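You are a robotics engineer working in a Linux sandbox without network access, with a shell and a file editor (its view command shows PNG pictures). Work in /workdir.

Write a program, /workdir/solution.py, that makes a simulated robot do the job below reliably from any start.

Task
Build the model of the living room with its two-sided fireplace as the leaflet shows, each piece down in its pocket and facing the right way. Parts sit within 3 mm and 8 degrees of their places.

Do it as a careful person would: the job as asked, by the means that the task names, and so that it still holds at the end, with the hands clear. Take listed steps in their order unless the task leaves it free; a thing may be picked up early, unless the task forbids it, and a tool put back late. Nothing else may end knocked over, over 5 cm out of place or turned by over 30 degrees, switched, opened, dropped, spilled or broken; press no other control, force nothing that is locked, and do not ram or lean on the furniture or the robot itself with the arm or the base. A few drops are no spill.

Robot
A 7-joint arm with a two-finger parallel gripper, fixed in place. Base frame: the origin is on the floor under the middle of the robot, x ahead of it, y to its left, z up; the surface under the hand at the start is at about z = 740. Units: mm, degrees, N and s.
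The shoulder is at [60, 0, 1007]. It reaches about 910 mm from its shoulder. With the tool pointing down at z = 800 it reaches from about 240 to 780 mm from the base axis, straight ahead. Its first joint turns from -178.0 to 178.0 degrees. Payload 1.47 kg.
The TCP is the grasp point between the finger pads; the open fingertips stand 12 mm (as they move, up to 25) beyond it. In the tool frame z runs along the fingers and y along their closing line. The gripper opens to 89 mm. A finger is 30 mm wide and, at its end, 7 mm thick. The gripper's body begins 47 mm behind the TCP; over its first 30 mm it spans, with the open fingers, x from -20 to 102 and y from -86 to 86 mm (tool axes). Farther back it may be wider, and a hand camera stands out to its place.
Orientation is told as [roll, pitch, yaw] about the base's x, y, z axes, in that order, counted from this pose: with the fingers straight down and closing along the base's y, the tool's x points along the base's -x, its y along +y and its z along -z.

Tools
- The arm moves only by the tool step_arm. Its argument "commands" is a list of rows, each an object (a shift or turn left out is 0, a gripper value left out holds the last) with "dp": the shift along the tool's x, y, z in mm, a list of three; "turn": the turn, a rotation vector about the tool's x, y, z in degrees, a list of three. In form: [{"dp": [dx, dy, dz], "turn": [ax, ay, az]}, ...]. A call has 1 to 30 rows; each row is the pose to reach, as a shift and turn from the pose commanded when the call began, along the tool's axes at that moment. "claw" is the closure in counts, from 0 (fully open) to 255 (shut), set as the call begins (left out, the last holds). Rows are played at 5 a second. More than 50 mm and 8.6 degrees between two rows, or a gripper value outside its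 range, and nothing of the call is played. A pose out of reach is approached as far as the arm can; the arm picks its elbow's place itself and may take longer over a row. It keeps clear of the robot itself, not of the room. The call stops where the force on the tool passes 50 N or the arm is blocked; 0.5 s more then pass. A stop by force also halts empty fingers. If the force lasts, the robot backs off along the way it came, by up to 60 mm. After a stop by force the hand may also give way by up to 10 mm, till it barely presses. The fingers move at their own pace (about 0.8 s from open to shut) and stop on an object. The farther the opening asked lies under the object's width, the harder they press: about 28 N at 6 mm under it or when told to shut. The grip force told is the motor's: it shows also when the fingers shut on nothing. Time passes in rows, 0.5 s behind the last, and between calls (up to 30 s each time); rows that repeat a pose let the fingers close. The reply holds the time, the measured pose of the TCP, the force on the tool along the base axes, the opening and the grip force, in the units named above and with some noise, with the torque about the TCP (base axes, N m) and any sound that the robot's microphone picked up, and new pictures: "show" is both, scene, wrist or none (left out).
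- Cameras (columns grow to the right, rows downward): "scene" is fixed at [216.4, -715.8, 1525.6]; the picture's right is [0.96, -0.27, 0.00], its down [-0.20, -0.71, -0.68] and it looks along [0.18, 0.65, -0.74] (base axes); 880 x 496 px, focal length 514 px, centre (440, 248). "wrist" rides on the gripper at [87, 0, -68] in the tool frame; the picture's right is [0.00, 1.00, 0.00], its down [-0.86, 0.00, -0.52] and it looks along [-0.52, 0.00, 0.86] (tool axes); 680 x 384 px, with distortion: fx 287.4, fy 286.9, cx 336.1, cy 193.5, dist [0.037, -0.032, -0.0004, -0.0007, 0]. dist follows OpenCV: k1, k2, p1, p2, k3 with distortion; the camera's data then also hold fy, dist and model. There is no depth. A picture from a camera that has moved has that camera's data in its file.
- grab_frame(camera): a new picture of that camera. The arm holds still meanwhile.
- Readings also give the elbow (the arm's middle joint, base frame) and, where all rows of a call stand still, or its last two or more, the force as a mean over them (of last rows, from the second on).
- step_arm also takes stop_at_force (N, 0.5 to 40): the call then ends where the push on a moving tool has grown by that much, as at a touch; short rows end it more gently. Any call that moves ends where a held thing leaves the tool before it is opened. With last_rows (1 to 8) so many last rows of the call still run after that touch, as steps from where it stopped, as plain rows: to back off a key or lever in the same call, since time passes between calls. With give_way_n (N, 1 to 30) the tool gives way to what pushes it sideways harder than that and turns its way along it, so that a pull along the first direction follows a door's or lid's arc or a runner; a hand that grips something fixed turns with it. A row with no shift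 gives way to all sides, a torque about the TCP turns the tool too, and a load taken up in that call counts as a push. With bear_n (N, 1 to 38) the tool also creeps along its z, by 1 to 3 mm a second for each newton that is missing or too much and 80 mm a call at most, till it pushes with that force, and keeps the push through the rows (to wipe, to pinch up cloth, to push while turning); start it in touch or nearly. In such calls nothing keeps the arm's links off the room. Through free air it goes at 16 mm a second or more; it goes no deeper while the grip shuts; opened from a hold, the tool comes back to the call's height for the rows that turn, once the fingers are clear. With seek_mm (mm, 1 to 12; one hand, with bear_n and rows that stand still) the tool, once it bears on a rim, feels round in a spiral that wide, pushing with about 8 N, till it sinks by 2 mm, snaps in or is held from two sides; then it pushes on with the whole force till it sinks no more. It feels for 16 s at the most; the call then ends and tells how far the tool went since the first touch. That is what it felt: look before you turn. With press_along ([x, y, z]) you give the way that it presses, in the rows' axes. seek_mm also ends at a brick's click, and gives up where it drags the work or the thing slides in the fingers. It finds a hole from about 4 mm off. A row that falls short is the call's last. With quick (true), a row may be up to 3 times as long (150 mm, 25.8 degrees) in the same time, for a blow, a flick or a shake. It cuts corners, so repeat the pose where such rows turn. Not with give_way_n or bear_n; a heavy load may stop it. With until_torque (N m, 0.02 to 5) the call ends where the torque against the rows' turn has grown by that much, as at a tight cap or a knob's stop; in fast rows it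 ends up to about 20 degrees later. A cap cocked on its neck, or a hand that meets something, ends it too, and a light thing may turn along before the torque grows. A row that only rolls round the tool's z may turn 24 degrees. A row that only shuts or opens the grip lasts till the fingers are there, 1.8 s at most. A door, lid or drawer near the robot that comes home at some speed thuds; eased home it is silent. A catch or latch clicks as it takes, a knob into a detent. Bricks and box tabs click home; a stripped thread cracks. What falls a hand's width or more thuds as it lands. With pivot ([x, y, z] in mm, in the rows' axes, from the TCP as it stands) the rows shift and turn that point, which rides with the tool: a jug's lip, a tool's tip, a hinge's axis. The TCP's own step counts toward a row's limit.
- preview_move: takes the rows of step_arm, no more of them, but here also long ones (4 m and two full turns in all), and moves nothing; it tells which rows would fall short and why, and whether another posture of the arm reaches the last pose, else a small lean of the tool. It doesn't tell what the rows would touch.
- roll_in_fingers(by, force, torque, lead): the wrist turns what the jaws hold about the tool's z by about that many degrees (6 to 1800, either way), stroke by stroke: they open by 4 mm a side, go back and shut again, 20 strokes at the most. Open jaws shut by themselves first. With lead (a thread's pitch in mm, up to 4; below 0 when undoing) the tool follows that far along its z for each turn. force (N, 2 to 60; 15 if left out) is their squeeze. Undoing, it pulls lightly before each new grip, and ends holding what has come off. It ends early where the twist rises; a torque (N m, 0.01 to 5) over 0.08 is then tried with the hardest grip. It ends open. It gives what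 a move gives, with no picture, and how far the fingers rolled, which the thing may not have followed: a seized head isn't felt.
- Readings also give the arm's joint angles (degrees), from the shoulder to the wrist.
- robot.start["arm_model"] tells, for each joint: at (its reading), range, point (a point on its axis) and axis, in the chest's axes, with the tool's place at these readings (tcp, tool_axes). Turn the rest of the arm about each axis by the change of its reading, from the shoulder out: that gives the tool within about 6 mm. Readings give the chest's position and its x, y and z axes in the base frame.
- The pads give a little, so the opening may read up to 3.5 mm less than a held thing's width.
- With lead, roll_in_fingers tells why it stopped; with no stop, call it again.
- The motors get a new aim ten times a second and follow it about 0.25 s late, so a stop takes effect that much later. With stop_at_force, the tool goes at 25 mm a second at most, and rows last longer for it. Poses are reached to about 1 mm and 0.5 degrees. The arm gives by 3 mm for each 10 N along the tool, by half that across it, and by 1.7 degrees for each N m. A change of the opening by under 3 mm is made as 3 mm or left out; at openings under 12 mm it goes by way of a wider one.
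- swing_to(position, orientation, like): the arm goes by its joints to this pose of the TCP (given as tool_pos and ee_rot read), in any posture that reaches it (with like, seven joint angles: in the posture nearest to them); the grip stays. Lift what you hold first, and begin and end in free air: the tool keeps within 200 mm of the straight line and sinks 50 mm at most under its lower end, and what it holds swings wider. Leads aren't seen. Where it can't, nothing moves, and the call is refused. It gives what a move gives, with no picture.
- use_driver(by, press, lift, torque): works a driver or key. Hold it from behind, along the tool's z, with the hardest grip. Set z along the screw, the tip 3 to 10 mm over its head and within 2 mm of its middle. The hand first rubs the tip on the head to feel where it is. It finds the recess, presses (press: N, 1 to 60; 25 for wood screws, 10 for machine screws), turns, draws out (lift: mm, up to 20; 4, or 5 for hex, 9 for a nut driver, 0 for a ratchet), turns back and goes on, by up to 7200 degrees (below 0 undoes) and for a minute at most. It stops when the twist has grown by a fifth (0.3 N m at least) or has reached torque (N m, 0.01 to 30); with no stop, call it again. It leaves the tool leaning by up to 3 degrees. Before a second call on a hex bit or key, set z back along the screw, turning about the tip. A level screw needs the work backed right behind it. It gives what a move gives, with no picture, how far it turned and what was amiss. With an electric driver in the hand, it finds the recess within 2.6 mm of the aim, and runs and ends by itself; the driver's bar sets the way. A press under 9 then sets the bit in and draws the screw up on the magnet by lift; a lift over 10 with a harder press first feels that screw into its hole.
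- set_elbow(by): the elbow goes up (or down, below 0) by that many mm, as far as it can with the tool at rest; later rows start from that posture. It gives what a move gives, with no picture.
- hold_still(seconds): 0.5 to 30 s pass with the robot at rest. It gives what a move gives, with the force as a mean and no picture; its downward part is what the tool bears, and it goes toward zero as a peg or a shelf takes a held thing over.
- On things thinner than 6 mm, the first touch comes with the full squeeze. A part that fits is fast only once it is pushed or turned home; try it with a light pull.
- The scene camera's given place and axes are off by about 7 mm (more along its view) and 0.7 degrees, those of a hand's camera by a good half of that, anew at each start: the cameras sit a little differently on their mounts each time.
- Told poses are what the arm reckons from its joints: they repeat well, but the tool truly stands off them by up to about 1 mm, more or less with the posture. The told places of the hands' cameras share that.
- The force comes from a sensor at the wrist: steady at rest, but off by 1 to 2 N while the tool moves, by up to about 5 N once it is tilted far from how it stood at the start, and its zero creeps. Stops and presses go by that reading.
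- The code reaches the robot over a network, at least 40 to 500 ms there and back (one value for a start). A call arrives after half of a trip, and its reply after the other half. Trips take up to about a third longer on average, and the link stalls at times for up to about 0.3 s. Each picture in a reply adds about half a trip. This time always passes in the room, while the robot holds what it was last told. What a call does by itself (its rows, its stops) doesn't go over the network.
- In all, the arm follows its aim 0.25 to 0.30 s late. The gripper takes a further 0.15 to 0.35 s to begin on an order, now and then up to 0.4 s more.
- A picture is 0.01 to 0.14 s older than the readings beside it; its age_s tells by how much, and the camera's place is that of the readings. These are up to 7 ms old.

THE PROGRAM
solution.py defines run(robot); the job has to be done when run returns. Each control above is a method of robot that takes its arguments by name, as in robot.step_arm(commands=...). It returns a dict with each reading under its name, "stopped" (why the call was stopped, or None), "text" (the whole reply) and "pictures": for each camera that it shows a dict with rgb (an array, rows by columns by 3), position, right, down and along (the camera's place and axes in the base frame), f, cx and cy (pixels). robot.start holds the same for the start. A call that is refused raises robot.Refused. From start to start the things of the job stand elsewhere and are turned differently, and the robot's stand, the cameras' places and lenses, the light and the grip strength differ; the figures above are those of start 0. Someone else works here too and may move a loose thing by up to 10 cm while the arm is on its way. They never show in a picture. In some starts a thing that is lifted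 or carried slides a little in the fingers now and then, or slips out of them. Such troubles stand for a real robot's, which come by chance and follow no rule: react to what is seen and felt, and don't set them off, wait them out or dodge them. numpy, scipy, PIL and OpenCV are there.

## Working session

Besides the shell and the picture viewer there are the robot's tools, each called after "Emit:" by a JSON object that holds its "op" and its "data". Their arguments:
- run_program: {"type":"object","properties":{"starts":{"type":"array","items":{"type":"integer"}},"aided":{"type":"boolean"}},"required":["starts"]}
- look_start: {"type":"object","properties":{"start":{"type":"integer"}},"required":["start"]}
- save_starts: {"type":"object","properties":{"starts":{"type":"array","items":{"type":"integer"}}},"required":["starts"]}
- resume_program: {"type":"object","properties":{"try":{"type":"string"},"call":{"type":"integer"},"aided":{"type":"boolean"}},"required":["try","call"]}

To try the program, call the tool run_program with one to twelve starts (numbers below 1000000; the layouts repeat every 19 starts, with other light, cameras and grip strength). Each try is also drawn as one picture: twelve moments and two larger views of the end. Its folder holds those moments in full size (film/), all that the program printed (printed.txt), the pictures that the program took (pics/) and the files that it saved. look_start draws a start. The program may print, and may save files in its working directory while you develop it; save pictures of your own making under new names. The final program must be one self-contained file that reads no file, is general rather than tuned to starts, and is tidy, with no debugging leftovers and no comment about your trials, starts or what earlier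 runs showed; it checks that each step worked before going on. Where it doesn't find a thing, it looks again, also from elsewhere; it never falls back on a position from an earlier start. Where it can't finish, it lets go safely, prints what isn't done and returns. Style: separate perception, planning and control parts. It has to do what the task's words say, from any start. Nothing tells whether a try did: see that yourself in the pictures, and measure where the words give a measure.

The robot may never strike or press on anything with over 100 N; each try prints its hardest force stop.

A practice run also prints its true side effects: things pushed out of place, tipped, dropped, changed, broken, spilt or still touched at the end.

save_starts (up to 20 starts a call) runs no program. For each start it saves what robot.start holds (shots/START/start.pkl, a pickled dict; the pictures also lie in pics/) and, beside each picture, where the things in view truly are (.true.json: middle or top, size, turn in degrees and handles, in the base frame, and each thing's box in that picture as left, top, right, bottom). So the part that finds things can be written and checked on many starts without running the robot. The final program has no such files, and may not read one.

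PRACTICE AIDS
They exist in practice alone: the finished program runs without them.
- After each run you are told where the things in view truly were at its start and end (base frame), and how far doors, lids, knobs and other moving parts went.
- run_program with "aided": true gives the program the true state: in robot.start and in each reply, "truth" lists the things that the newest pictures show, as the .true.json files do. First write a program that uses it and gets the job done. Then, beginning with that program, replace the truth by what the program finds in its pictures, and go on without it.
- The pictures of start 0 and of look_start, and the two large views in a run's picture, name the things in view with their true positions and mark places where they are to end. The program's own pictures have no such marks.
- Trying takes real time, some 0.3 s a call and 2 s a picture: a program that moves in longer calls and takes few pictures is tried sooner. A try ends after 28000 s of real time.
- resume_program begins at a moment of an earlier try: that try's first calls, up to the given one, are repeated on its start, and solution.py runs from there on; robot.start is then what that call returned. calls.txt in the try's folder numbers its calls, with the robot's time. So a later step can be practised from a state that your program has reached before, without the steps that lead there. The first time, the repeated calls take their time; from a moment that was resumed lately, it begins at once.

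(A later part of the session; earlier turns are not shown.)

```bash
cd /workdir && cat src/a_geometry.py src/b_kit.py
```

```text
import copy
import itertools
from collections import Counter
from contextlib import suppress
from dataclasses import dataclass, field
from functools import cache, cached_property
from operator import itemgetter

import cv2
import numpy as np
from scipy import ndimage
from scipy.spatial import ConvexHull, cKDTree
from scipy.spatial.transform import Rotation

# ======================================================================================
# Geometry: poses are 4 x 4 matrices, lengths are in mm and angles in degrees
# ======================================================================================

UP = np.array([0.0, 0.0, 1.0])


def unit(v):
    v = np.asarray(v, float)
    return v / np.maximum(np.linalg.norm(v, axis=-1, keepdims=True), 1e-12)


def dot(a, b):
    return np.einsum("...i,...i->...", a, b)


def turn(vector):
    return Rotation.from_rotvec(vector, degrees=True).as_matrix()


def turn_vector(matrix):
    return Rotation.from_matrix(matrix).as_rotvec(degrees=True)


def make_pose(position=(0, 0, 0), rotation=np.eye(3)):
    pose = np.eye(4)
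    pose[:3, :3], pose[:3, 3] = rotation, position
    return pose


def flat_pose(x, y, z, yaw=0.0):
    return make_pose((x, y, z), turn(UP * yaw))


def inverse(pose):
    return np.linalg.inv(pose)


def apply(pose, points):
    return np.asarray(points) @ pose[:3, :3].T + pose[:3, 3]


def shifted(pose, by):
    return make_pose(pose[:3, 3] + by, pose[:3, :3])


def nudged(pose, twist):
    """The pose shifted by twist[:3] and turned about its own origin by twist[3:], in outer axes."""
    return make_pose(pose[:3, 3] + twist[:3], turn(twist[3:]) @ pose[:3, :3])


def twist_between(start, end):
    return np.r_[end[:3, 3] - start[:3, 3], turn_vector(end[:3, :3] @ start[:3, :3].T)]


def heading(vector):
    return np.degrees(np.arctan2(vector[1], vector[0]))


def spin_of(rotation):
    """The turn about the vertical that comes nearest to the rotation."""
    return heading([rotation[0, 0] + rotation[1, 1], rotation[1, 0] - rotation[0, 1]])


def upright(pose):
    return pose[2, 2] > 0.9


def direction(angle):
    return np.array([np.cos(np.radians(angle)), np.sin(np.radians(angle)), 0.0])


def wrap(angle, period=360.0):
    return (angle + period / 2) % period - period / 2


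def angle_between(a, b):
    return np.degrees(np.arccos(np.clip(dot(unit(a), unit(b)), -1, 1)))


def spread(low, high, step):
    """The middles of equal cells, about one step long, that fill the interval."""
    count = max(1, round((high - low) / step))
    return low + (np.arange(count) + 0.5) * (high - low) / count


def lattice(*axes):
    return np.stack(np.meshgrid(*axes, indexing="ij"), -1).reshape(-1, len(axes)).astype(float)


def thinned(points, step):
    """The indices of one point for each cell of that size."""
    return np.unique(np.floor(points / step + 0.37), axis=0, return_index=True)[1]


def scattered(points, count):
    """The indices of so many of the points, as far from each other as can be."""
    chosen, distances = [0], np.inf
    while len(chosen) < min(count, len(points)):
        distances = np.minimum(distances, np.linalg.norm(points - points[chosen[-1]], axis=1))
        chosen.append(distances.argmax())
    return chosen


class Box:
    """A block of one material; a block of AIR is a recess in the solids listed before it."""

    def __init__(self, material, x, y, z, bevel=0.0):
        spans = [(-s / 2, s / 2) if np.isscalar(s) else s for s in (x, y, z)]
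        self.material, self.bevel = material, bevel
        self.low, self.high = np.array(spans, float).T

    def contains(self, points):
        return np.all((points > self.low) & (points < self.high), -1)

    def creases(self, step):
        """Points along the edges, with the edges' directions."""
        for axis in range(3):
            axes = [(self.low[i], self.high[i]) for i in range(3)]
            if self.high[axis] - self.low[axis] > 3:
                axes[axis] = spread(self.low[axis] + 1, self.high[axis] - 1, step)
                points = lattice(*axes)
                yield points, np.tile(np.eye(3)[axis], (len(points), 1))

    def faces(self, step):
        """Points on the faces, with their outward normals and the area each stands for."""
        for axis, side in itertools.product(range(3), (-1, 1)):
            axes = [spread(self.low[i], self.high[i], step) for i in range(3)]
            axes[axis] = [self.high[axis] if side > 0 else self.low[axis]]
            points = lattice(*axes)
            area = np.prod(np.delete(self.high - self.low, axis)) / len(points)
            yield points, np.tile(side * np.eye(3)[axis], (len(points), 1)), area


class Lathe:
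    """A turned solid about an upright axis, given as (radius, height) from the bottom up."""

    bevel = 0.0

    def __init__(self, material, profile, at=(0.0, 0.0)):
        self.material, self.profile, self.centre = material, np.array(profile, float), np.r_[at, 0.0]
        radius = self.profile[:, 0].max()
        self.low = self.centre + [-radius, -radius, self.profile[0, 1]]
        self.high = self.centre + [radius, radius, self.profile[-1, 1]]

    def contains(self, points):
        p = points - self.centre
        limit = np.interp(p[..., 2], self.profile[:, 1], self.profile[:, 0], left=-1, right=-1)
        return np.hypot(p[..., 0], p[..., 1]) < limit

    def ring(self, radius, height, step):
        angles = spread(0, 2 * np.pi, min(step / max(radius, 0.1), 1.0))
        outward = np.c_[np.cos(angles), np.sin(angles), np.zeros(len(angles))]
        return self.centre + radius * outward + UP * height, outward

    def creases(self, step):
        for radius, height in self.profile[self.profile[:, 0] > 1.5]:
            points, outward = self.ring(radius, height, step)
            yield points, np.cross(UP, outward)

    def outline(self, step):
        """Rows of radius, height, the normal's radial and upward parts, and length, along the profile."""
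        line = np.vstack([(0, self.low[2]), self.profile, (0, self.high[2])])
        rows = []
        for a, b in zip(line[:-1], line[1:]):
            length, slope = np.linalg.norm(b - a), unit(b - a)
            places = spread(0, length, step) if length > 0 else []
            rows += [(*(a + slope * s), slope[1], -slope[0], length / len(places)) for s in places]
        return np.array(rows)

    def faces(self, step):
        for radius, height, radial, upward, length in self.outline(step):
            points, outward = self.ring(radius, height, step)
            yield points, radial * outward + upward * UP, 2 * np.pi * radius * length / len(points)

    @cached_property
    def flanks(self):
        rows = self.outline(1.5)
        return rows[rows[:, 2] > 0.2]

    def limbs(self, eye):
        """Where the curved surface turns away from the eye: points, directions and normals."""
        radius, height, radial, upward, _ = self.flanks.T
        eye = eye - self.centre
        cosine = (radius - upward * (eye[2] - height) / radial) / max(np.hypot(eye[0], eye[1]), 1e-6)
        rows = np.tile(np.flatnonzero(np.abs(cosine) < 0.97), 2)
        angle = np.arctan2(eye[1], eye[0]) + np.arccos(cosine[rows]) * np.repeat([1, -1], len(rows) // 2)
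        outward = np.c_[np.cos(angle), np.sin(angle), np.zeros(len(angle))]
        points = self.centre + radius[rows, None] * outward + height[rows, None] * UP
        along = radial[rows, None] * UP - upward[rows, None] * outward
        return points, along, radial[rows, None] * outward + upward[rows, None] * UP


class Samples(dict):
    """Named arrays of one length."""

    __getattr__ = dict.__getitem__

    @property
    def count(self):
        return len(next(iter(self.values())))

    def where(self, which):
        return Samples({name: values[which] for name, values in self.items()})

    @staticmethod
    def joined(parts):
        return Samples({name: np.concatenate([part[name] for part in parts]) for name in parts[0]})


class Shape:
    """A body made of solids, with the samples by which it is found in pictures and kept clear of."""

    def __init__(self, *solids, step=2.0):
        self.solids, self.step = solids, step
        self.low = np.min([s.low for s in solids if s.material != AIR], 0)
        self.high = np.max([s.high for s in solids if s.material != AIR], 0)
        self.middle = (self.low + self.high) / 2
        self.radius = np.linalg.norm(self.high - self.middle)

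    def material_at(self, points):
        material = np.zeros(points.shape[:-1], int)
        for solid in self.solids:
            material[solid.contains(points)] = solid.material
        return material

    @cached_property
    def skin(self):
        parts = []
        for solid in self.solids:
            for points, normals, area in solid.faces(1.5 * self.step):
                normals = -normals if solid.material == AIR else normals
                material = self.material_at(points - 0.05 * normals)
                bare = (self.material_at(points + 0.05 * normals) == AIR) & (material != AIR)
                bare &= (material == solid.material) | (solid.material == AIR)
                parts.append(Samples(point=points, normal=normals, material=material,
                                     area=np.full(len(points), area)).where(bare))
        return Samples.joined(parts)

    @cached_property
    def edges(self):
        """Points on the body's edges, each with the normals, widths and materials of the two faces there."""
        parts = [Samples(point=p, along=t, bevel=np.full(len(p), s.bevel))
                 for s in self.solids for p, t in s.creases(self.step)]
        edges = Samples.joined(parts)
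        first = unit(np.cross(edges.along, np.where(np.abs(edges.along[:, 2:]) > 0.9, [1.0, 0, 0], UP)))
        second = np.cross(edges.along, first)
        angles = spread(0, 2 * np.pi, 2 * np.pi / 48)
        ring = np.cos(angles)[:, None] * first[:, None] + np.sin(angles)[:, None] * second[:, None]
        empty = self.material_at(edges.point[:, None] + 0.2 * ring) == AIR
        outward = unit((ring * empty[..., None]).sum(1))
        bend = (np.pi * empty.mean(1) - np.pi / 2)[:, None, None]
        sideways = np.cross(edges.along, outward)[:, None] * np.array([1, -1])[:, None]
        normals = np.cos(bend) * outward[:, None] + np.sin(bend) * sideways
        runs = np.cos(bend) * sideways - np.sin(bend) * outward[:, None]
        walk = edges.point[:, None, None] + runs[:, :, None] * np.arange(0.5, 12, 0.5)[:, None]
        under = self.material_at(walk - 0.1 * normals[:, :, None])
        same = (under == under[..., :1]) & (self.material_at(walk + 0.3 * normals[:, :, None]) == AIR)
        edges.update(point=edges.point - 0.4 * (edges.bevel * (bend[:, 0, 0] > 0.1))[:, None] * outward,
                     outward=outward, bend=np.degrees(2 * bend[:, 0, 0]), normals=normals,
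                     spans=runs * 0.5 * (1 + np.cumprod(same, -1).sum(-1))[..., None], materials=under[..., 0])
        real = empty.any(1) & ~empty.all(1)
        real &= (np.abs(edges.bend) > 25) | (edges.materials[:, 0] != edges.materials[:, 1])
        edges = edges.where(real)
        twins = cKDTree(np.c_[edges.point, 3 * np.abs(edges.along)]).query_pairs(0.5 * self.step, output_type="ndarray")
        return edges.where(~np.isin(np.arange(edges.count), twins[:, 1]))

    @cached_property
    def folds(self):
        """In how many ways the body looks the same when turned about its upright axis; 0 if it is round."""
        inside = self.skin.point - 0.3 * self.skin.normal
        alike = [np.mean(self.material_at(inside @ turn(UP * angle)) == self.material_at(inside)) > 0.96 for angle in (37, 180)]
        return 0 if alike[0] else 2 if alike[1] else 1

    @cached_property
    def centre_of_mass(self):
        return np.argwhere(self.core).mean(0) + 0.5 + self.low

    @cached_property
    def rests(self):
        """The poses in which the body lies still on level ground under its middle, the upright one first."""
        corners = self.edges.point[ConvexHull(self.edges.point).vertices]
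        span = np.arange(-24, 25)
        tips = lattice(span, span if self.folds else [0], [0])
        sides = {0: [(90, 0, 0)], 2: [(90, 0, 0), (0, 90, 0)], 1: [(90, 0, 0), (0, 90, 0), (-90, 0, 0), (0, -90, 0)]}
        rests = [np.eye(4)]
        for side in sides[self.folds] + [(180, 0, 0)]:
            rotations = turn(tips) @ turn(side)
            heights = (rotations[:, 2] @ (self.centre_of_mass - corners).T).max(1) + 0.004 * np.linalg.norm(tips, axis=1)
            dips = (ndimage.minimum_filter(heights.reshape(len(span), -1), 5).ravel() == heights) & (np.abs(tips).max(1) < 24)
            if dips.any():
                rotation = rotations[np.where(dips, heights, np.inf).argmin()]
                rests.append(make_pose(np.r_[-(rotation @ self.middle)[:2], -(corners @ rotation[2]).min()], rotation))
        return rests

    @cached_property
    def core(self):
        """Millimetre cells that lie well inside the body."""
        axes = [np.arange(a + 0.5, b + 0.5) for a, b in zip(self.low, self.high)]
        cells = lattice(*axes)
        inside = np.ones(len(cells), bool)
        for offset in 0.7 * np.vstack([np.eye(3), -np.eye(3)]):
            inside[inside] = self.material_at(cells[inside] + offset) != AIR
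        return inside.reshape([len(a) for a in axes])

    @cached_property
    def filling(self):
        """Points all through the body."""
        return 2 * np.argwhere(self.core[1::2, 1::2, 1::2]) + 1.5 + self.low

    def hides(self, points, eye):
        """Which of the points, in the body's own axes, the body hides from the eye."""
        rays = unit(eye - points)
        rays[np.abs(rays) < 1e-9] = 1e-9
        a, b = (self.low - points) / rays, (self.high - points) / rays
        enter, leave = np.maximum(np.minimum(a, b).max(1), 0.5), np.maximum(a, b).min(1)
        hidden = leave > enter + 1
        if hidden.any():
            enter, depth = enter[hidden], (leave - enter)[hidden]
            steps = enter[:, None] + depth[:, None] * spread(0, 1, 2 / depth.max())
            cells = (points[hidden, None] + rays[hidden, None] * steps[..., None] - self.low).astype(int)
            cells = np.minimum(cells, np.array(self.core.shape) - 1)
            hidden[hidden] = self.core[cells[..., 0], cells[..., 1], cells[..., 2]].any(1)
        return hidden

    def contours(self, eye):
        """The edges and limbs that face the eye, with their kind and the faces that show beside them."""
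        edges = self.edges
        facing = dot(edges.normals, unit(eye - edges.point)[:, None]) > 0
        rim = (facing.sum(1) == 1) & (edges.bend > 0)
        parts = [Samples(point=edges.point, along=edges.along, outward=edges.outward, rim=rim, bend=edges.bend,
                         spans=edges.spans, facing=facing, materials=edges.materials).where(rim | facing.all(1))]
        for solid in self.solids:
            if isinstance(solid, Lathe) and solid.material != AIR:
                points, along, normals = solid.limbs(eye)
                n = len(points)
                parts.append(Samples(point=points, along=along, outward=normals, rim=np.ones(n, bool),
                                     bend=np.full(n, 90.0), spans=np.repeat(-solid.profile[:, 0].max() * normals[:, None], 2, 1),
                                     facing=np.tile([True, False], (n, 1)), materials=np.full((n, 2), solid.material)
                                     ).where(self.material_at(points + 0.2 * normals) == AIR))
        contours = Samples.joined(parts)
        return contours.where(~self.hides(contours.point + 0.3 * contours.outward, eye))


# ======================================================================================
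# The kit: each piece stands on its origin, and its front, if it has one, looks along -y
# ======================================================================================

(AIR, WOOD, POCKET, STONE, BLACK, CORK, TAUPE, TAN, WHITE, BIRCH, SCREEN, GREEN, CREAM, CUSHION, WALNUT,
 FLAME, RED, SHADE, BRASS, LEAF, NAVY, GLASS, LAWN, FELT) = range(24)


# How each material's upper faces look in the light that gives the plate its colour here.
PAINTS = {WOOD: [(190, 156, 110)], POCKET: [(93, 81, 73)], STONE: [(141, 135, 127)], BLACK: [(60, 60, 59)],
          CORK: [(172, 124, 77)], TAUPE: [(161, 142, 119)], TAN: [(180, 133, 88)], WHITE: [(215, 211, 203)],
          BIRCH: [(199, 164, 119)], GREEN: [(130, 156, 84)],
          SCREEN: [(160, 185, 212), (170, 134, 107), (190, 212, 240), (195, 155, 125), (205, 213, 218)],
          CREAM: [(200, 186, 155)], CUSHION: [(140, 66, 48)], WALNUT: [(89, 68, 57)], FLAME: [(205, 122, 52)],
          RED: [(165, 66, 58), (128, 70, 65)], SHADE: [(168, 91, 61)], BRASS: [(160, 122, 48)], LEAF: [(78, 108, 66)],
          NAVY: [(62, 69, 84)], GLASS: [(150, 178, 200), (130, 165, 130), (195, 205, 200)], LAWN: [(88, 112, 62)],
          FELT: [(125, 124, 121)]}


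def flame(y, tip):
    return Lathe(FLAME, [(3.8, 16), (4.9, 19), (0.3, tip)], (0, y))


SHAPES = {
    "hearth": Shape(Box(STONE, 44, 84, (0, 16)), Box(AIR, 19, 29, (12, 16)),
                    Box(AIR, 31, (21.5, 34.5), (12, 16)), Box(AIR, 31, (-34.5, -21.5), (12, 16))),
    "fire": Shape(Box(WALNUT, 18, 28, (0, 16)), flame(-8.5, 26), flame(0, 30), flame(8.5, 26)),
    "firebox": Shape(Box(BLACK, 30, 68, (0, 46)), Box(AIR, 30, 44, (0, 36)), Box(BLACK, 14, 30, (46, 63))),
    "mantel": Shape(Box(CORK, 42, 78, (0, 10)), Box(AIR, 15, 31, (0, 10))),
    "chimney": Shape(Box(TAUPE, 32, 64, (0, 46)), Box(AIR, 15, 31, (0, 8))),
    "corner": Shape(Box(TAN, 42, 42, (0, 20), 1), Box(TAN, 42, (11, 21), (20, 42), 1.5),
                    Box(TAN, (11, 21), (-21, 11), (20, 42), 1.5), Box(TAN, (-20.8, 11), (-20.8, 11), (20, 24), 2)),
    "seat": Shape(Box(TAN, 42, 42, (0, 20), 1), Box(TAN, 42, (11, 21), (20, 42), 1.5),
                  Box(TAN, 41.6, (-20.8, 11), (20, 24), 2)),
    "coffee table": Shape(Box(WHITE, 36, 52, (0, 8), 1), Box(BLACK, 14, 30, (8, 14)), Box(WHITE, 36, 52, (14, 24), 1)),
    "media unit": Shape(Box(WHITE, 104, 26, (0, 19)), Box(BIRCH, 104, 26, (19, 26)), Box(AIR, 33, 17, (22, 26))),
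    "television": Shape(Box(BLACK, 32, 16, (0, 7)), Box(BLACK, 64, 7, (7, 45)), Box(SCREEN, 59, (-3.5, -2), (9.5, 42.5))),
    "armchair": Shape(Box(CREAM, 36, 38, (0, 23)), Box(CREAM, 36, (10, 19), (23, 52), 1.5),
                      Box(CREAM, (12, 18), (-19, 10), (23, 34), 1.5), Box(CREAM, (-18, -12), (-19, 10), (23, 34), 1.5),
                      Box(CUSHION, 21, (3, 10), (23, 40), 2.5)),
    "ottoman": Shape(Lathe(GREEN, [(13.5, 0), (13.5, 21.2), (12, 24.1), (0.5, 25.2)])),
    "pedestal": Shape(Lathe(WALNUT, [(14, 0), (14, 7), (6, 8), (4, 14), (4, 31), (20, 31), (20, 40)]),
                      Lathe(AIR, [(8, 36), (8, 40)])),
    "vase": Shape(Lathe(RED, [(7.2, 0), (7.2, 6.3), (8.7, 9.3), (9.9, 16.5), (10.1, 22), (7.6, 26.3), (8, 28)])),
    "window": Shape(Box(WHITE, 104, 26, (0, 18)), Box(WHITE, 104, (3, 13), (18, 76)),
                    Box(LAWN, 103, (-12.7, 3), (18, 24), 1.5), Box(GLASS, 94, (3, 4), (32, 70))),
    "lamp": Shape(Lathe(BRASS, [(12.7, 0), (12.7, 7), (2.7, 8), (2.7, 54)]), Lathe(SHADE, [(13, 54), (11.4, 74)])),
    "plant": Shape(Lathe(NAVY, [(12, 0), (12, 23), (10, 24)]), Lathe(LEAF, [(8.5, 24), (12, 28.5), (13.3, 37), (9, 48.5), (0.5, 55)])),
}

TABLE_HEIGHT = 740.0  # roughly; the pictures tell it exactly
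PLATE_SIZE = np.array([340.0, 250.0, 20.0])
POCKET_DEPTH = 5.0
BACK_OF_WORKPLACE = 170.0  # farther behind the plate's middle stand the leaflet, the wall and other things

# The pockets' middles and sizes, with x to the right and y upward as in the leaflet's view from above.
POCKETS = [((25, 0), (45, 85)), ((-138, -93), (43, 43)), ((-138, -46), (43, 43)), ((-91, -93), (43, 43)),
           ((-98, 98), (105, 27)), ((-66, -12), (37, 53)), ((138, 42), (39, 37)), ((138, -80), (39, 37)),
           ((104, 100), (105, 27)), ((82, 42), (28,)), ((82, -80), (28,)), ((132, -19), (29,)),
           ((-14, -96), (27,)), ((-4, 98), (25,))]


def pocket(material, middle, size, low, high):
    if len(size) == 1:
        return Lathe(material, [(size[0] / 2, low), (size[0] / 2, high)], middle)
    return Box(material, *[(m - s / 2, m + s / 2) for m, s in zip(middle, size)], (low, high))


PLATE = Shape(Box(WOOD, *PLATE_SIZE[:2], (-PLATE_SIZE[2], 0)),
              Box(POCKET, *(PLATE_SIZE[:2] - 8), (-POCKET_DEPTH - 2, -POCKET_DEPTH)),
              *[pocket(AIR, middle, size, -POCKET_DEPTH, 0) for middle, size in POCKETS], step=3.0)
TABLE_TOP = Shape(Box(FELT, 1200, 430, (-20, 0)))  # its free part, round the plate's middle
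TRAY_FLOOR = 5.0
TRAY = Shape(Box(WOOD, 239.5, 329.5, (0, 10.5)), Box(FELT, 226.5, 316.5, (4, TRAY_FLOOR)),
             Box(AIR, 226.5, 316.5, (TRAY_FLOOR, 10.5)), step=3.0)


@dataclass(eq=False)
class Step:
    """A piece's place: on the plate or on an earlier step's piece, and how deep it goes in."""

    kind: str
    x: float = 0.0
    y: float = 0.0
    yaw: float = 0.0
    on: str = "plate"
    floor: float = -POCKET_DEPTH
    depth: float = POCKET_DEPTH

    @property
    def place(self):
        return flat_pose(self.x, self.y, self.floor, self.yaw)


LEAFLET = [
    Step("hearth", 25, 0), Step("fire", on="hearth", floor=12, depth=4), Step("firebox", on="hearth", floor=12, depth=4),
    Step("mantel", on="firebox", floor=46, depth=17), Step("chimney", on="firebox", floor=56, depth=7),
    Step("corner", -138, -93, 180), Step("seat", -138, -46, 90), Step("seat", -91, -93, 180),
    Step("media unit", -98, 98), Step("coffee table", -66, -12), Step("television", on="media unit", floor=22, depth=4),
    Step("armchair", 138, 42, -90), Step("armchair", 138, -80, -90), Step("ottoman", 82, 42), Step("ottoman", 82, -80),
    Step("pedestal", 132, -19), Step("vase", on="pedestal", floor=36, depth=4),
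    Step("window", 104, 100), Step("lamp", -14, -96), Step("plant", -4, 98),
]
```

```bash
cd /workdir && cat src/c_robot.py src/d_vision.py
```

```text
# ======================================================================================
# The robot's body: hand outline and arm kinematics
# ======================================================================================

FULL_OPENING = 88.8
HAND_DOWN = np.diag([-1.0, 1.0, -1.0])


def tool_pose(reading):
    return make_pose(reading["tool_pos"], Rotation.from_euler("xyz", reading["ee_rot"], degrees=True).as_matrix() @ HAND_DOWN)


def tip_length(opening):
    """How far the fingertips stand beyond the TCP; their links swing them forward as they close."""
    return np.sqrt(55.0 ** 2 - (opening / 2 - 8.9) ** 2) - 30.0


def finger_blocks(opening):
    """Both fingers and their links as boxes in the tool frame: rows of (low corner, high corner)."""
    # Half width, thickness from the pad's face outward, and the span back from the tip.
    sections = [(15.5, 0, 7, 0, 42), (11, 7, 12.5, 9, 42), (14, 0, 17, 38, 56), (14, -5, 12, 56, 75),
                (7, 17, 30, 47, 85), (7, 30, 44, 58, 90)]
    tip, blocks = tip_length(opening), []
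    for (half, inner, outer, near, far), side in itertools.product(sections, (1, -1)):
        y = sorted(side * (opening / 2 + np.array([inner, outer])))
        blocks.append([(-half, y[0], tip - far), (half, y[1], tip - near)])
    return np.array(blocks)


BODY_BLOCKS = np.array([[(-30, -53, -90), (30, 53, -47)], [(-58, -53, -150), (38, 53, -80)],
                        [(72, -17, -100), (110, 17, -62)], [(30, -8, -135), (90, 8, -85)],
                        [(-45, -55, -195), (45, 55, -150)]], float)


class Kinematics:
    """Forward and inverse kinematics, for many poses at a time."""

    def __init__(self, start):
        model, chest = start["arm_model"], np.array(start["chest position"])
        self.reference = np.array(model["at"])
        self.limits = np.array(model["range"]) + [6, -6]
        self.limits[3, 0] = 30  # short of the stretched elbow
        self.limits[4:6] = [(-120, 120), (8, 170)]  # short of the straight wrist, where it would have to flip
        self.points, self.axes = np.array(model["point"]) + chest, unit(model["axis"])
        self.home = make_pose(np.array(model["tcp"]) + chest, tool_pose(start)[:3, :3])
        self.shoulder = self.points[1]

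    def forward(self, joints):
        """The tool poses, and each joint's point and axis, for rows of joint angles."""
        chain, points, axes = np.tile(np.eye(4), (len(joints), 1, 1)), [], []
        for point, axis, angle in zip(self.points, self.axes, np.radians(joints - self.reference).T):
            points.append(chain[:, :3, :3] @ point + chain[:, :3, 3])
            axes.append(chain[:, :3, :3] @ axis)
            cross = np.cross(np.eye(3), axis)
            link = np.tile(np.eye(4), (len(joints), 1, 1))
            link[:, :3, :3] += np.sin(angle)[:, None, None] * cross + (1 - np.cos(angle))[:, None, None] * cross @ cross
            link[:, :3, 3] = point - link[:, :3, :3] @ point
            chain = chain @ link
        return chain @ self.home, np.stack(points, 1), np.stack(axes, 1)

    def solve(self, poses):
        """Joint angles with the elbow up for the poses, and which of the poses they reach."""
        poses = np.array(poses)
        bearing = heading((poses[:, :3, 3] - self.shoulder).T)
        joints = np.tile([0.0, 15, 0, 95, 0, 65, 0], (len(poses), 1))
        joints[:, 0] = bearing
        joints[:, 6] = wrap(bearing - np.array([split_turn(pose[:3, :3])[0] for pose in poses]) + 180)
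        for _ in range(22):
            reached, points, axes = self.forward(joints)
            error = np.c_[(poses - reached)[:, :3, 3] / 300,
                          np.radians(turn_vector(poses[:, :3, :3] @ reached[:, :3, :3].transpose(0, 2, 1)))]
            jacobian = np.concatenate([np.cross(axes, reached[:, None, :3, 3] - points) / 300, axes], 2)
            jacobian[:, 2] = 0
            step = np.linalg.solve(jacobian @ jacobian.transpose(0, 2, 1) + 3e-4 * np.eye(7), jacobian @ error[..., None])
            step = np.degrees(step[..., 0])
            joints += step * np.minimum(1, 25 / np.maximum(np.abs(step).max(1, keepdims=True), 1e-9))
            joints[:, 6] = wrap(joints[:, 6])
            joints[:, :6] = np.clip(joints[:, :6], *self.limits[:6].T)
        return joints, (np.linalg.norm(error, axis=1) < 2e-3) & (np.abs(joints[:, 6]) < self.limits[6, 1])


def lean_of(rotation):
    """The shortest turn that takes the hand from straight down to where it points."""
    axis = np.cross(-UP, rotation[:, 2])
    return unit(axis) * angle_between(-UP, rotation[:, 2])


def split_turn(rotation):
    """The hand's orientation as a yaw about the vertical, followed by a lean."""
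    lean = lean_of(rotation)
    return heading(-(turn(-lean) @ rotation)[:, 0]), lean


def hand_turn(yaw, lean=(0, 0, 0)):
    return turn(lean) @ turn(np.multiply.outer(yaw, UP)) @ HAND_DOWN


# ======================================================================================
# Perception: pictures, edge fitting, the plate and the camera's mount
# ======================================================================================


@dataclass(eq=False)
class Body:
    """A shape at a pose."""

    shape: Shape
    pose: np.ndarray
    kind: str = ""

    @property
    def middle(self):
        return apply(self.pose, self.shape.middle)

    @property
    def points(self):
        return apply(self.pose, np.vstack([self.shape.skin.point, self.shape.edges.point]))

    def covers(self, points):
        """Which of the points lie over or under the body's bounding box."""
        return np.all(np.abs(apply(inverse(self.pose), points) - self.shape.middle)[..., :2] < self.shape.high[:2], -1)

    def overlaps(self, other):
        if np.linalg.norm(self.middle - other.middle) > self.shape.radius + other.shape.radius:
            return False
        inner = apply(inverse(other.pose) @ self.pose, self.shape.skin.point - 2 * self.shape.skin.normal)
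        return np.mean(other.shape.material_at(inner) != AIR) > 0.04

    def stands_over(self, other):
        return bool(other.covers(self.points).any())

    def hides(self, points, eye):
        local = inverse(self.pose)
        return self.shape.hides(apply(local, points), apply(local, eye))


def told_camera(picture):
    left, _, right = np.linalg.svd(np.c_[picture["right"], picture["down"], picture["along"]])
    return make_pose(picture["position"], left @ right)


def sample(image, pixels, interpolation=cv2.INTER_LINEAR):
    """The image's values at an array of pixel places."""
    flat = np.asarray(pixels, np.float32).reshape(-1, 2)
    padded = np.resize(flat, (len(flat) // 512 + 1, 512, 2))
    values = cv2.remap(image, padded, None, interpolation, borderMode=cv2.BORDER_REPLICATE)
    return values.reshape(-1, *image.shape[2:])[:len(flat)].reshape(*pixels.shape[:-1], *image.shape[2:])


class View:
    """A picture with its camera; for the hand's camera also the hand as it stood."""

    def __init__(self, reading, camera="wrist", mount=np.eye(4), gain=1.0):
        picture = reading["pictures"][camera]
        self.image = cv2.GaussianBlur((picture["rgb"] * gain).astype(np.float32), (0, 0), 0.6)
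        self.size = np.array(self.image.shape[1::-1])
        self.focal = np.array([picture["f"], picture.get("fy", picture["f"])])
        self.centre = np.array([picture["cx"], picture["cy"]])
        self.distortion = picture.get("dist", np.zeros(5))
        self.told = told_camera(picture)
        self.pose = self.told @ mount
        self.tool = tool_pose(reading)
        self.fingers = finger_blocks(reading["gripper_width"]) if camera == "wrist" else None

    @property
    def eye(self):
        return self.pose[:3, 3]

    def project(self, points):
        """Pixel places; points behind or far beside the camera land outside the picture."""
        local = (points - self.eye) @ self.pose[:3, :3]
        depth = np.maximum(local[..., 2], 1e-3)
        x, y = np.clip(local[..., 0] / depth, -1.6, 1.6), np.clip(local[..., 1] / depth, -1.1, 1.1)
        k1, k2, p1, p2, k3 = self.distortion
        square = x * x + y * y
        scale = 1 + square * (k1 + square * (k2 + square * k3))
        return self.centre + self.focal * np.stack([x * scale + 2 * p1 * x * y + p2 * (square + 2 * x * x),
                                                    y * scale + 2 * p2 * x * y + p1 * (square + 2 * y * y)], -1)

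    def scale_at(self, points):
        """Pixels to the millimetre."""
        return self.focal[0] / np.maximum((points - self.eye) @ self.pose[:3, 2], 1)

    def frames(self, pixels, border=3):
        return np.all((pixels > border) & (pixels < self.size - 1 - border), -1)

    @cached_property
    def open_mask(self):
        """1 where the picture shows the room, 0 at the fingers and the border."""
        mask = np.zeros(self.image.shape[:2], np.uint8)
        mask[2:-2, 2:-2] = 1
        for block in [] if self.fingers is None else self.fingers[:6]:
            corners = self.project(apply(self.tool, lattice(*(block + [[-1.5], [1.5]]).T)))
            cv2.fillConvexPoly(mask, cv2.convexHull(corners.round().astype(np.int32)), 0)
        return mask

    def behind_fingers(self, points):
        local = inverse(self.tool)
        points, eye = apply(local, points)[:, None], apply(local, self.eye)
        rays = eye - points + 1e-9
        a, b = (self.fingers[:, 0] - 1.2 - points) / rays, (self.fingers[:, 1] + 1.2 - points) / rays
        return (np.maximum(np.minimum(a, b).max(-1), 0) < np.minimum(np.maximum(a, b).min(-1), 1)).any(1)

    def shows(self, points, others=()):
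        """Which points are in the picture and hidden neither by the fingers nor by the other bodies."""
        pixels = self.project(points)
        shown = self.frames(pixels)
        doubtful = shown & (sample(self.open_mask, pixels, cv2.INTER_NEAREST) == 0)
        if doubtful.any() and self.fingers is not None:
            shown[doubtful] = ~self.behind_fingers(points[doubtful])
        if shown.any():
            middle = points[shown].mean(0)
            ray, extent = unit(self.eye - middle), np.linalg.norm(points[shown] - middle, axis=1).max()
            for body in others:
                if np.linalg.norm(np.cross(body.middle - middle, ray)) < extent + body.shape.radius:
                    shown[shown] = ~body.hides(points[shown], self.eye)
        return shown


def visible_contours(view, shape, pose, others):
    """The shape's contours that the view shows, each weighted by how sharply it can be placed."""
    contours = shape.contours(apply(inverse(pose), view.eye))
    contours = contours.where(view.shows(apply(pose, contours.point + 0.3 * contours.outward), others))
    points = apply(pose, contours.point)
    across = unit(np.cross(contours.along @ pose[:3, :3].T, points - view.eye))
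    face_widths = np.abs(dot(contours.spans @ pose[:3, :3].T, across[:, None])) * view.scale_at(points)[:, None]
    crowding = np.clip(np.where(contours.facing, face_widths, np.inf).min(1) / 4.5, 0.3, 1) ** 2
    two_coloured = contours.materials[:, 0] != contours.materials[:, 1]
    weight = np.select([contours.rim, two_coloured, contours.bend > 0], [1.0, 0.5, 0.4], 0.1)
    shadowed = points[:, 2] < apply(pose, shape.edges.point)[:, 2].min() + 1
    foreshortening = np.linalg.norm(np.cross(contours.along @ pose[:3, :3].T, unit(points - view.eye)), axis=1)
    contours["weight"] = weight * crowding * np.where(shadowed, 0.3, 1) * foreshortening
    return contours


def find_edges(view, contours, pose, reach):
    """For each contour point the nearby edge in the picture, as a plane that the point should lie in."""
    points, along = apply(pose, contours.point), contours.along @ pose[:3, :3].T
    pixels = view.project(points)
    tangent = unit(view.project(points + 0.5 * along) - pixels)
    normal = tangent[:, ::-1] * [-1, 1]
    places = np.arange(-reach - 1, reach + 1.1, 0.5)
    line = pixels[:, None] + places[:, None] * normal[:, None]
    profile = sum(sample(view.image, line + side * tangent[:, None], cv2.INTER_CUBIC) for side in (-1.2, 0, 1.2)) / 3
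    change = profile[:, 2:] - profile[:, :-2]
    slope = np.sqrt((change ** 2).mean(-1) + 3 * change.var(-1))
    before, here, after, places = slope[:, :-2], slope[:, 1:-1], slope[:, 2:], places[2:-2]
    merit = ((here >= before) & (here > after)) * here * np.exp(-0.5 * (places / (0.6 * reach)) ** 2)
    best = np.arange(len(points)), merit.argmax(1)
    offset = places[best[1]] + 0.25 * np.clip((before - after)[best] / ((before - 2 * here + after)[best] - 1e-6), -2, 2)
    strength = np.clip((here[best] - 1.5) / 7, 0, 1) * (merit[best] > 0)
    gradient = np.stack([dot(view.project(points + 0.5 * axis) - pixels, normal) * 2 for axis in np.eye(3)], 1)
    return Samples(point=contours.point, gradient=gradient, level=dot(gradient, points) + offset, offset=offset,
                   strength=strength, expected=contours.weight, weight=contours.weight * strength)


def twist_rows(points, gradient, frame):
    """How the edge offsets change with a shift along and a turn about the frame's axes."""
    axes = frame[:3, :3]
    return np.c_[gradient @ axes, np.radians(np.cross(points - frame[:3, 3], gradient) @ axes)]


def moved_in(frame, twist, pose):
    return frame @ make_pose(twist[:3], turn(twist[3:])) @ inverse(frame) @ pose


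def robust_weights(errors, scale):
    return 1 / (1 + (errors / scale) ** 2) ** 2


def fit_pose(shape, pose, views, others, freedom, reaches, frame=None):
    """The pose near the given one at which the shape's contours lie on the pictures' edges.

    freedom tells how far the pose may be off: along and about the axes of the frame, which by
    default is level and lies in the shape's middle.
    """
    frame = make_pose(apply(pose, shape.middle)) if frame is None else frame
    prior, start, twist, contours = np.diag(1 / np.square(freedom, dtype=float)), pose, np.zeros(6), None
    for count, reach in enumerate(reaches):
        if count % 2 == 0:
            contours = [(view, visible_contours(view, shape, pose, others)) for view in views]
        found = [find_edges(view, seen, pose, reach) for view, seen in contours if seen.count]
        if not found:
            break
        edges = Samples.joined(found)
        rows, step = twist_rows(apply(pose, edges.point), edges.gradient, shifted(frame, frame[:3, :3] @ twist[:3])), np.zeros(6)
        for scale in reach * np.array([1.5, 0.8, 0.5, 0.35]):
            weighted = rows.T * edges.weight * robust_weights(edges.offset - rows @ step, scale)
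            step = np.linalg.solve(weighted @ rows + prior, weighted @ edges.offset - prior @ twist)
        twist += step
        pose = moved_in(frame, twist, start)
    return pose


def edge_support(shape, pose, views, others):
    """The share of the shape's contours that lie on edges, and how much contour there is to see."""
    found, expected = 0.0, 1e-6
    for view in views:
        contours = visible_contours(view, shape, pose, others)
        if contours.count:
            edges = find_edges(view, contours, pose, 2.5)
            found += edges.weight @ np.exp(-0.5 * (edges.offset / 0.9) ** 2)
            expected += edges.expected.sum()
    return found / expected, expected


class Imprint:
    """Stands in for a held piece's shape: its contours just as they showed when the fingers had closed on it."""

    def __init__(self, shape, pose, view, others):
        frame = make_pose(apply(pose, shape.middle), view.tool[:3, :3])
        pose = fit_pose(shape, pose, [view], others, [0.3, 0.8, 0.15, 0.4, 0.3, 1], (5, 4, 3, 2, 2), frame)
        marks = visible_contours(view, shape, pose, others)
        found = find_edges(view, marks, pose, 3)
        marks["point"] = marks.point + found.gradient * (found.offset / dot(found.gradient, found.gradient))[:, None] @ pose[:3, :3]
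        self.marks, self.edges, self.middle = marks.where(found.strength > 0.3), shape.edges, shape.middle
        self.before_camera = inverse(view.pose) @ pose

    def contours(self, _eye):
        return self.marks

    def pose_in(self, view):
        return view.pose @ self.before_camera

    def follow(self, view):
        """Refits the piece, which may have slid along the fingers, and gives the share of its contours that were found."""
        pose = self.pose_in(view)
        frame = make_pose(apply(pose, self.middle), view.tool[:3, :3])
        options = [fit_pose(self, pose, [view], [], [0.1, 0.3, 0.1, 0.2, 0.05, 0.4], (3, 2, 2), frame)]
        options += [fit_pose(self, shifted(pose, slide * frame[:3, 2]), [view], [], [0.1, 0.3, 3, 0.2, 0.1, 0.5], (5, 3, 2, 2), frame)
                    for slide in range(0, 15, 2)]
        supports = np.array([edge_support(self, option, [view], [])[0] for option in options])
        best = supports.argmax() if supports.max() > supports[0] + 0.08 else 0
        note("held", kept=supports[0], slid=supports[1:].max(), by=twist_between(inverse(frame) @ pose, inverse(frame) @ options[1 + supports[1:].argmax()]), moved=twist_between(inverse(frame) @ pose, inverse(frame) @ options[best]))  # DEBUG
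        self.before_camera = inverse(view.pose) @ options[best]
        return supports[best]


def search_plate(views, centre, extent, yaws, cell):
    """The plate's pose within the extent round the centre, by its pattern of light wood and dark pockets."""
    half = round(240 / cell)
    axis = cell * np.arange(-round(extent / cell) - half, round(extent / cell) + half + 1)
    ground = lattice(axis, axis, [0]) + centre
    wood, votes = np.zeros(len(ground)), np.zeros(len(ground))
    for view in views:
        pixels = view.project(ground)
        shown = sample(view.open_mask, pixels, cv2.INTER_NEAREST)
        red, _, blue = sample(view.image, pixels).T
        wood += shown * np.clip(((red - blue) / (red + 60) - 0.2) * 12, -1, 1)
        votes += shown
    wood = (wood / np.maximum(votes, 1)).reshape(len(axis), -1).astype(np.float32)
    patch = lattice(*[cell * np.arange(-half, half + 1)] * 2, [-1])
    outside = (np.abs(patch[:, :2]) - PLATE_SIZE[:2] / 2).max(1)
    top = PLATE.material_at(patch) == WOOD
    pockets, surround = ~top & (outside < 0), (outside > 0) & (outside < 20)
    pattern = (top / top.sum() - 0.7 * pockets / pockets.sum() - 0.3 * surround / surround.sum()) / 2
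    pattern = pattern.reshape(2 * half + 1, -1).astype(np.float32)
    found = []
    for yaw in yaws:
        turned = cv2.warpAffine(pattern, cv2.getRotationMatrix2D((half, half), float(yaw), 1), pattern.shape)
        _, score, _, (column, row) = cv2.minMaxLoc(cv2.matchTemplate(wood, turned, cv2.TM_CCORR))
        found.append((score, centre[0] + axis[row + half], centre[1] + axis[column + half], yaw))
    score, x, y, yaw = max(found)
    return flat_pose(x, y, centre[2], yaw), score


def white_balance(views, plate):
    """The gains that give the bare plate its usual colour."""
    skin = PLATE.skin
    points = apply(plate, skin.point[(skin.normal[:, 2] > 0.9) & (skin.material == WOOD)][::7])
    return PAINTS[WOOD][0] / np.median([np.median(sample(v.image, v.project(points[v.shows(points)])), 0) for v in views], 0)


def calibrate(views, plate):
    """The camera's true place on its mount and the plate's pose, from views of the bare plate."""
    measured = []
    for view in views:
        near = heading(plate[:3, 0]) + np.arange(-6, 6.1, 1.5)
        pose, _ = search_plate([view], plate[:3, 3], 50, near, 2.5)
        pose = fit_pose(PLATE, pose, [view], [], [20, 20, 20, 2, 2, 3], (12, 9, 6, 4, 3, 2))
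        if edge_support(PLATE, pose, [view], [])[0] > 0.45:
            edges = find_edges(view, visible_contours(view, PLATE, pose, []), pose, 2)
            edges.update(level=edges.level - edges.gradient @ view.eye, gradient=edges.gradient @ view.pose[:3, :3])
            measured.append((view, edges))
    if len(measured) < 4:
        return None
    mount, prior = np.eye(4), np.diag(np.r_[np.full(6, 1e-3), 1e-4, 1e-4, 1e-3, 1, 1, 1e-3])
    for scale in (30, 10, 4, 2, 1, 1, 0.7, 0.7):
        rows, errors = [], []
        for view, edges in measured:
            camera, points = view.told @ mount, apply(plate, edges.point)
            gradient = edges.gradient @ camera[:3, :3].T
            rows.append(np.c_[-twist_rows(points, gradient, camera), twist_rows(points, gradient, make_pose(plate[:3, 3]))])
            errors.append(edges.level - dot(gradient, points - camera[:3, 3]))
        rows, errors = np.vstack(rows), np.concatenate(errors)
        weighted = rows.T * np.concatenate([edges.weight for _, edges in measured]) * robust_weights(errors, scale)
        step = np.linalg.solve(weighted @ rows + prior, weighted @ errors)
        mount, plate = mount @ nudged(np.eye(4), step[:6]), nudged(plate, step[6:])
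    return mount, plate
```

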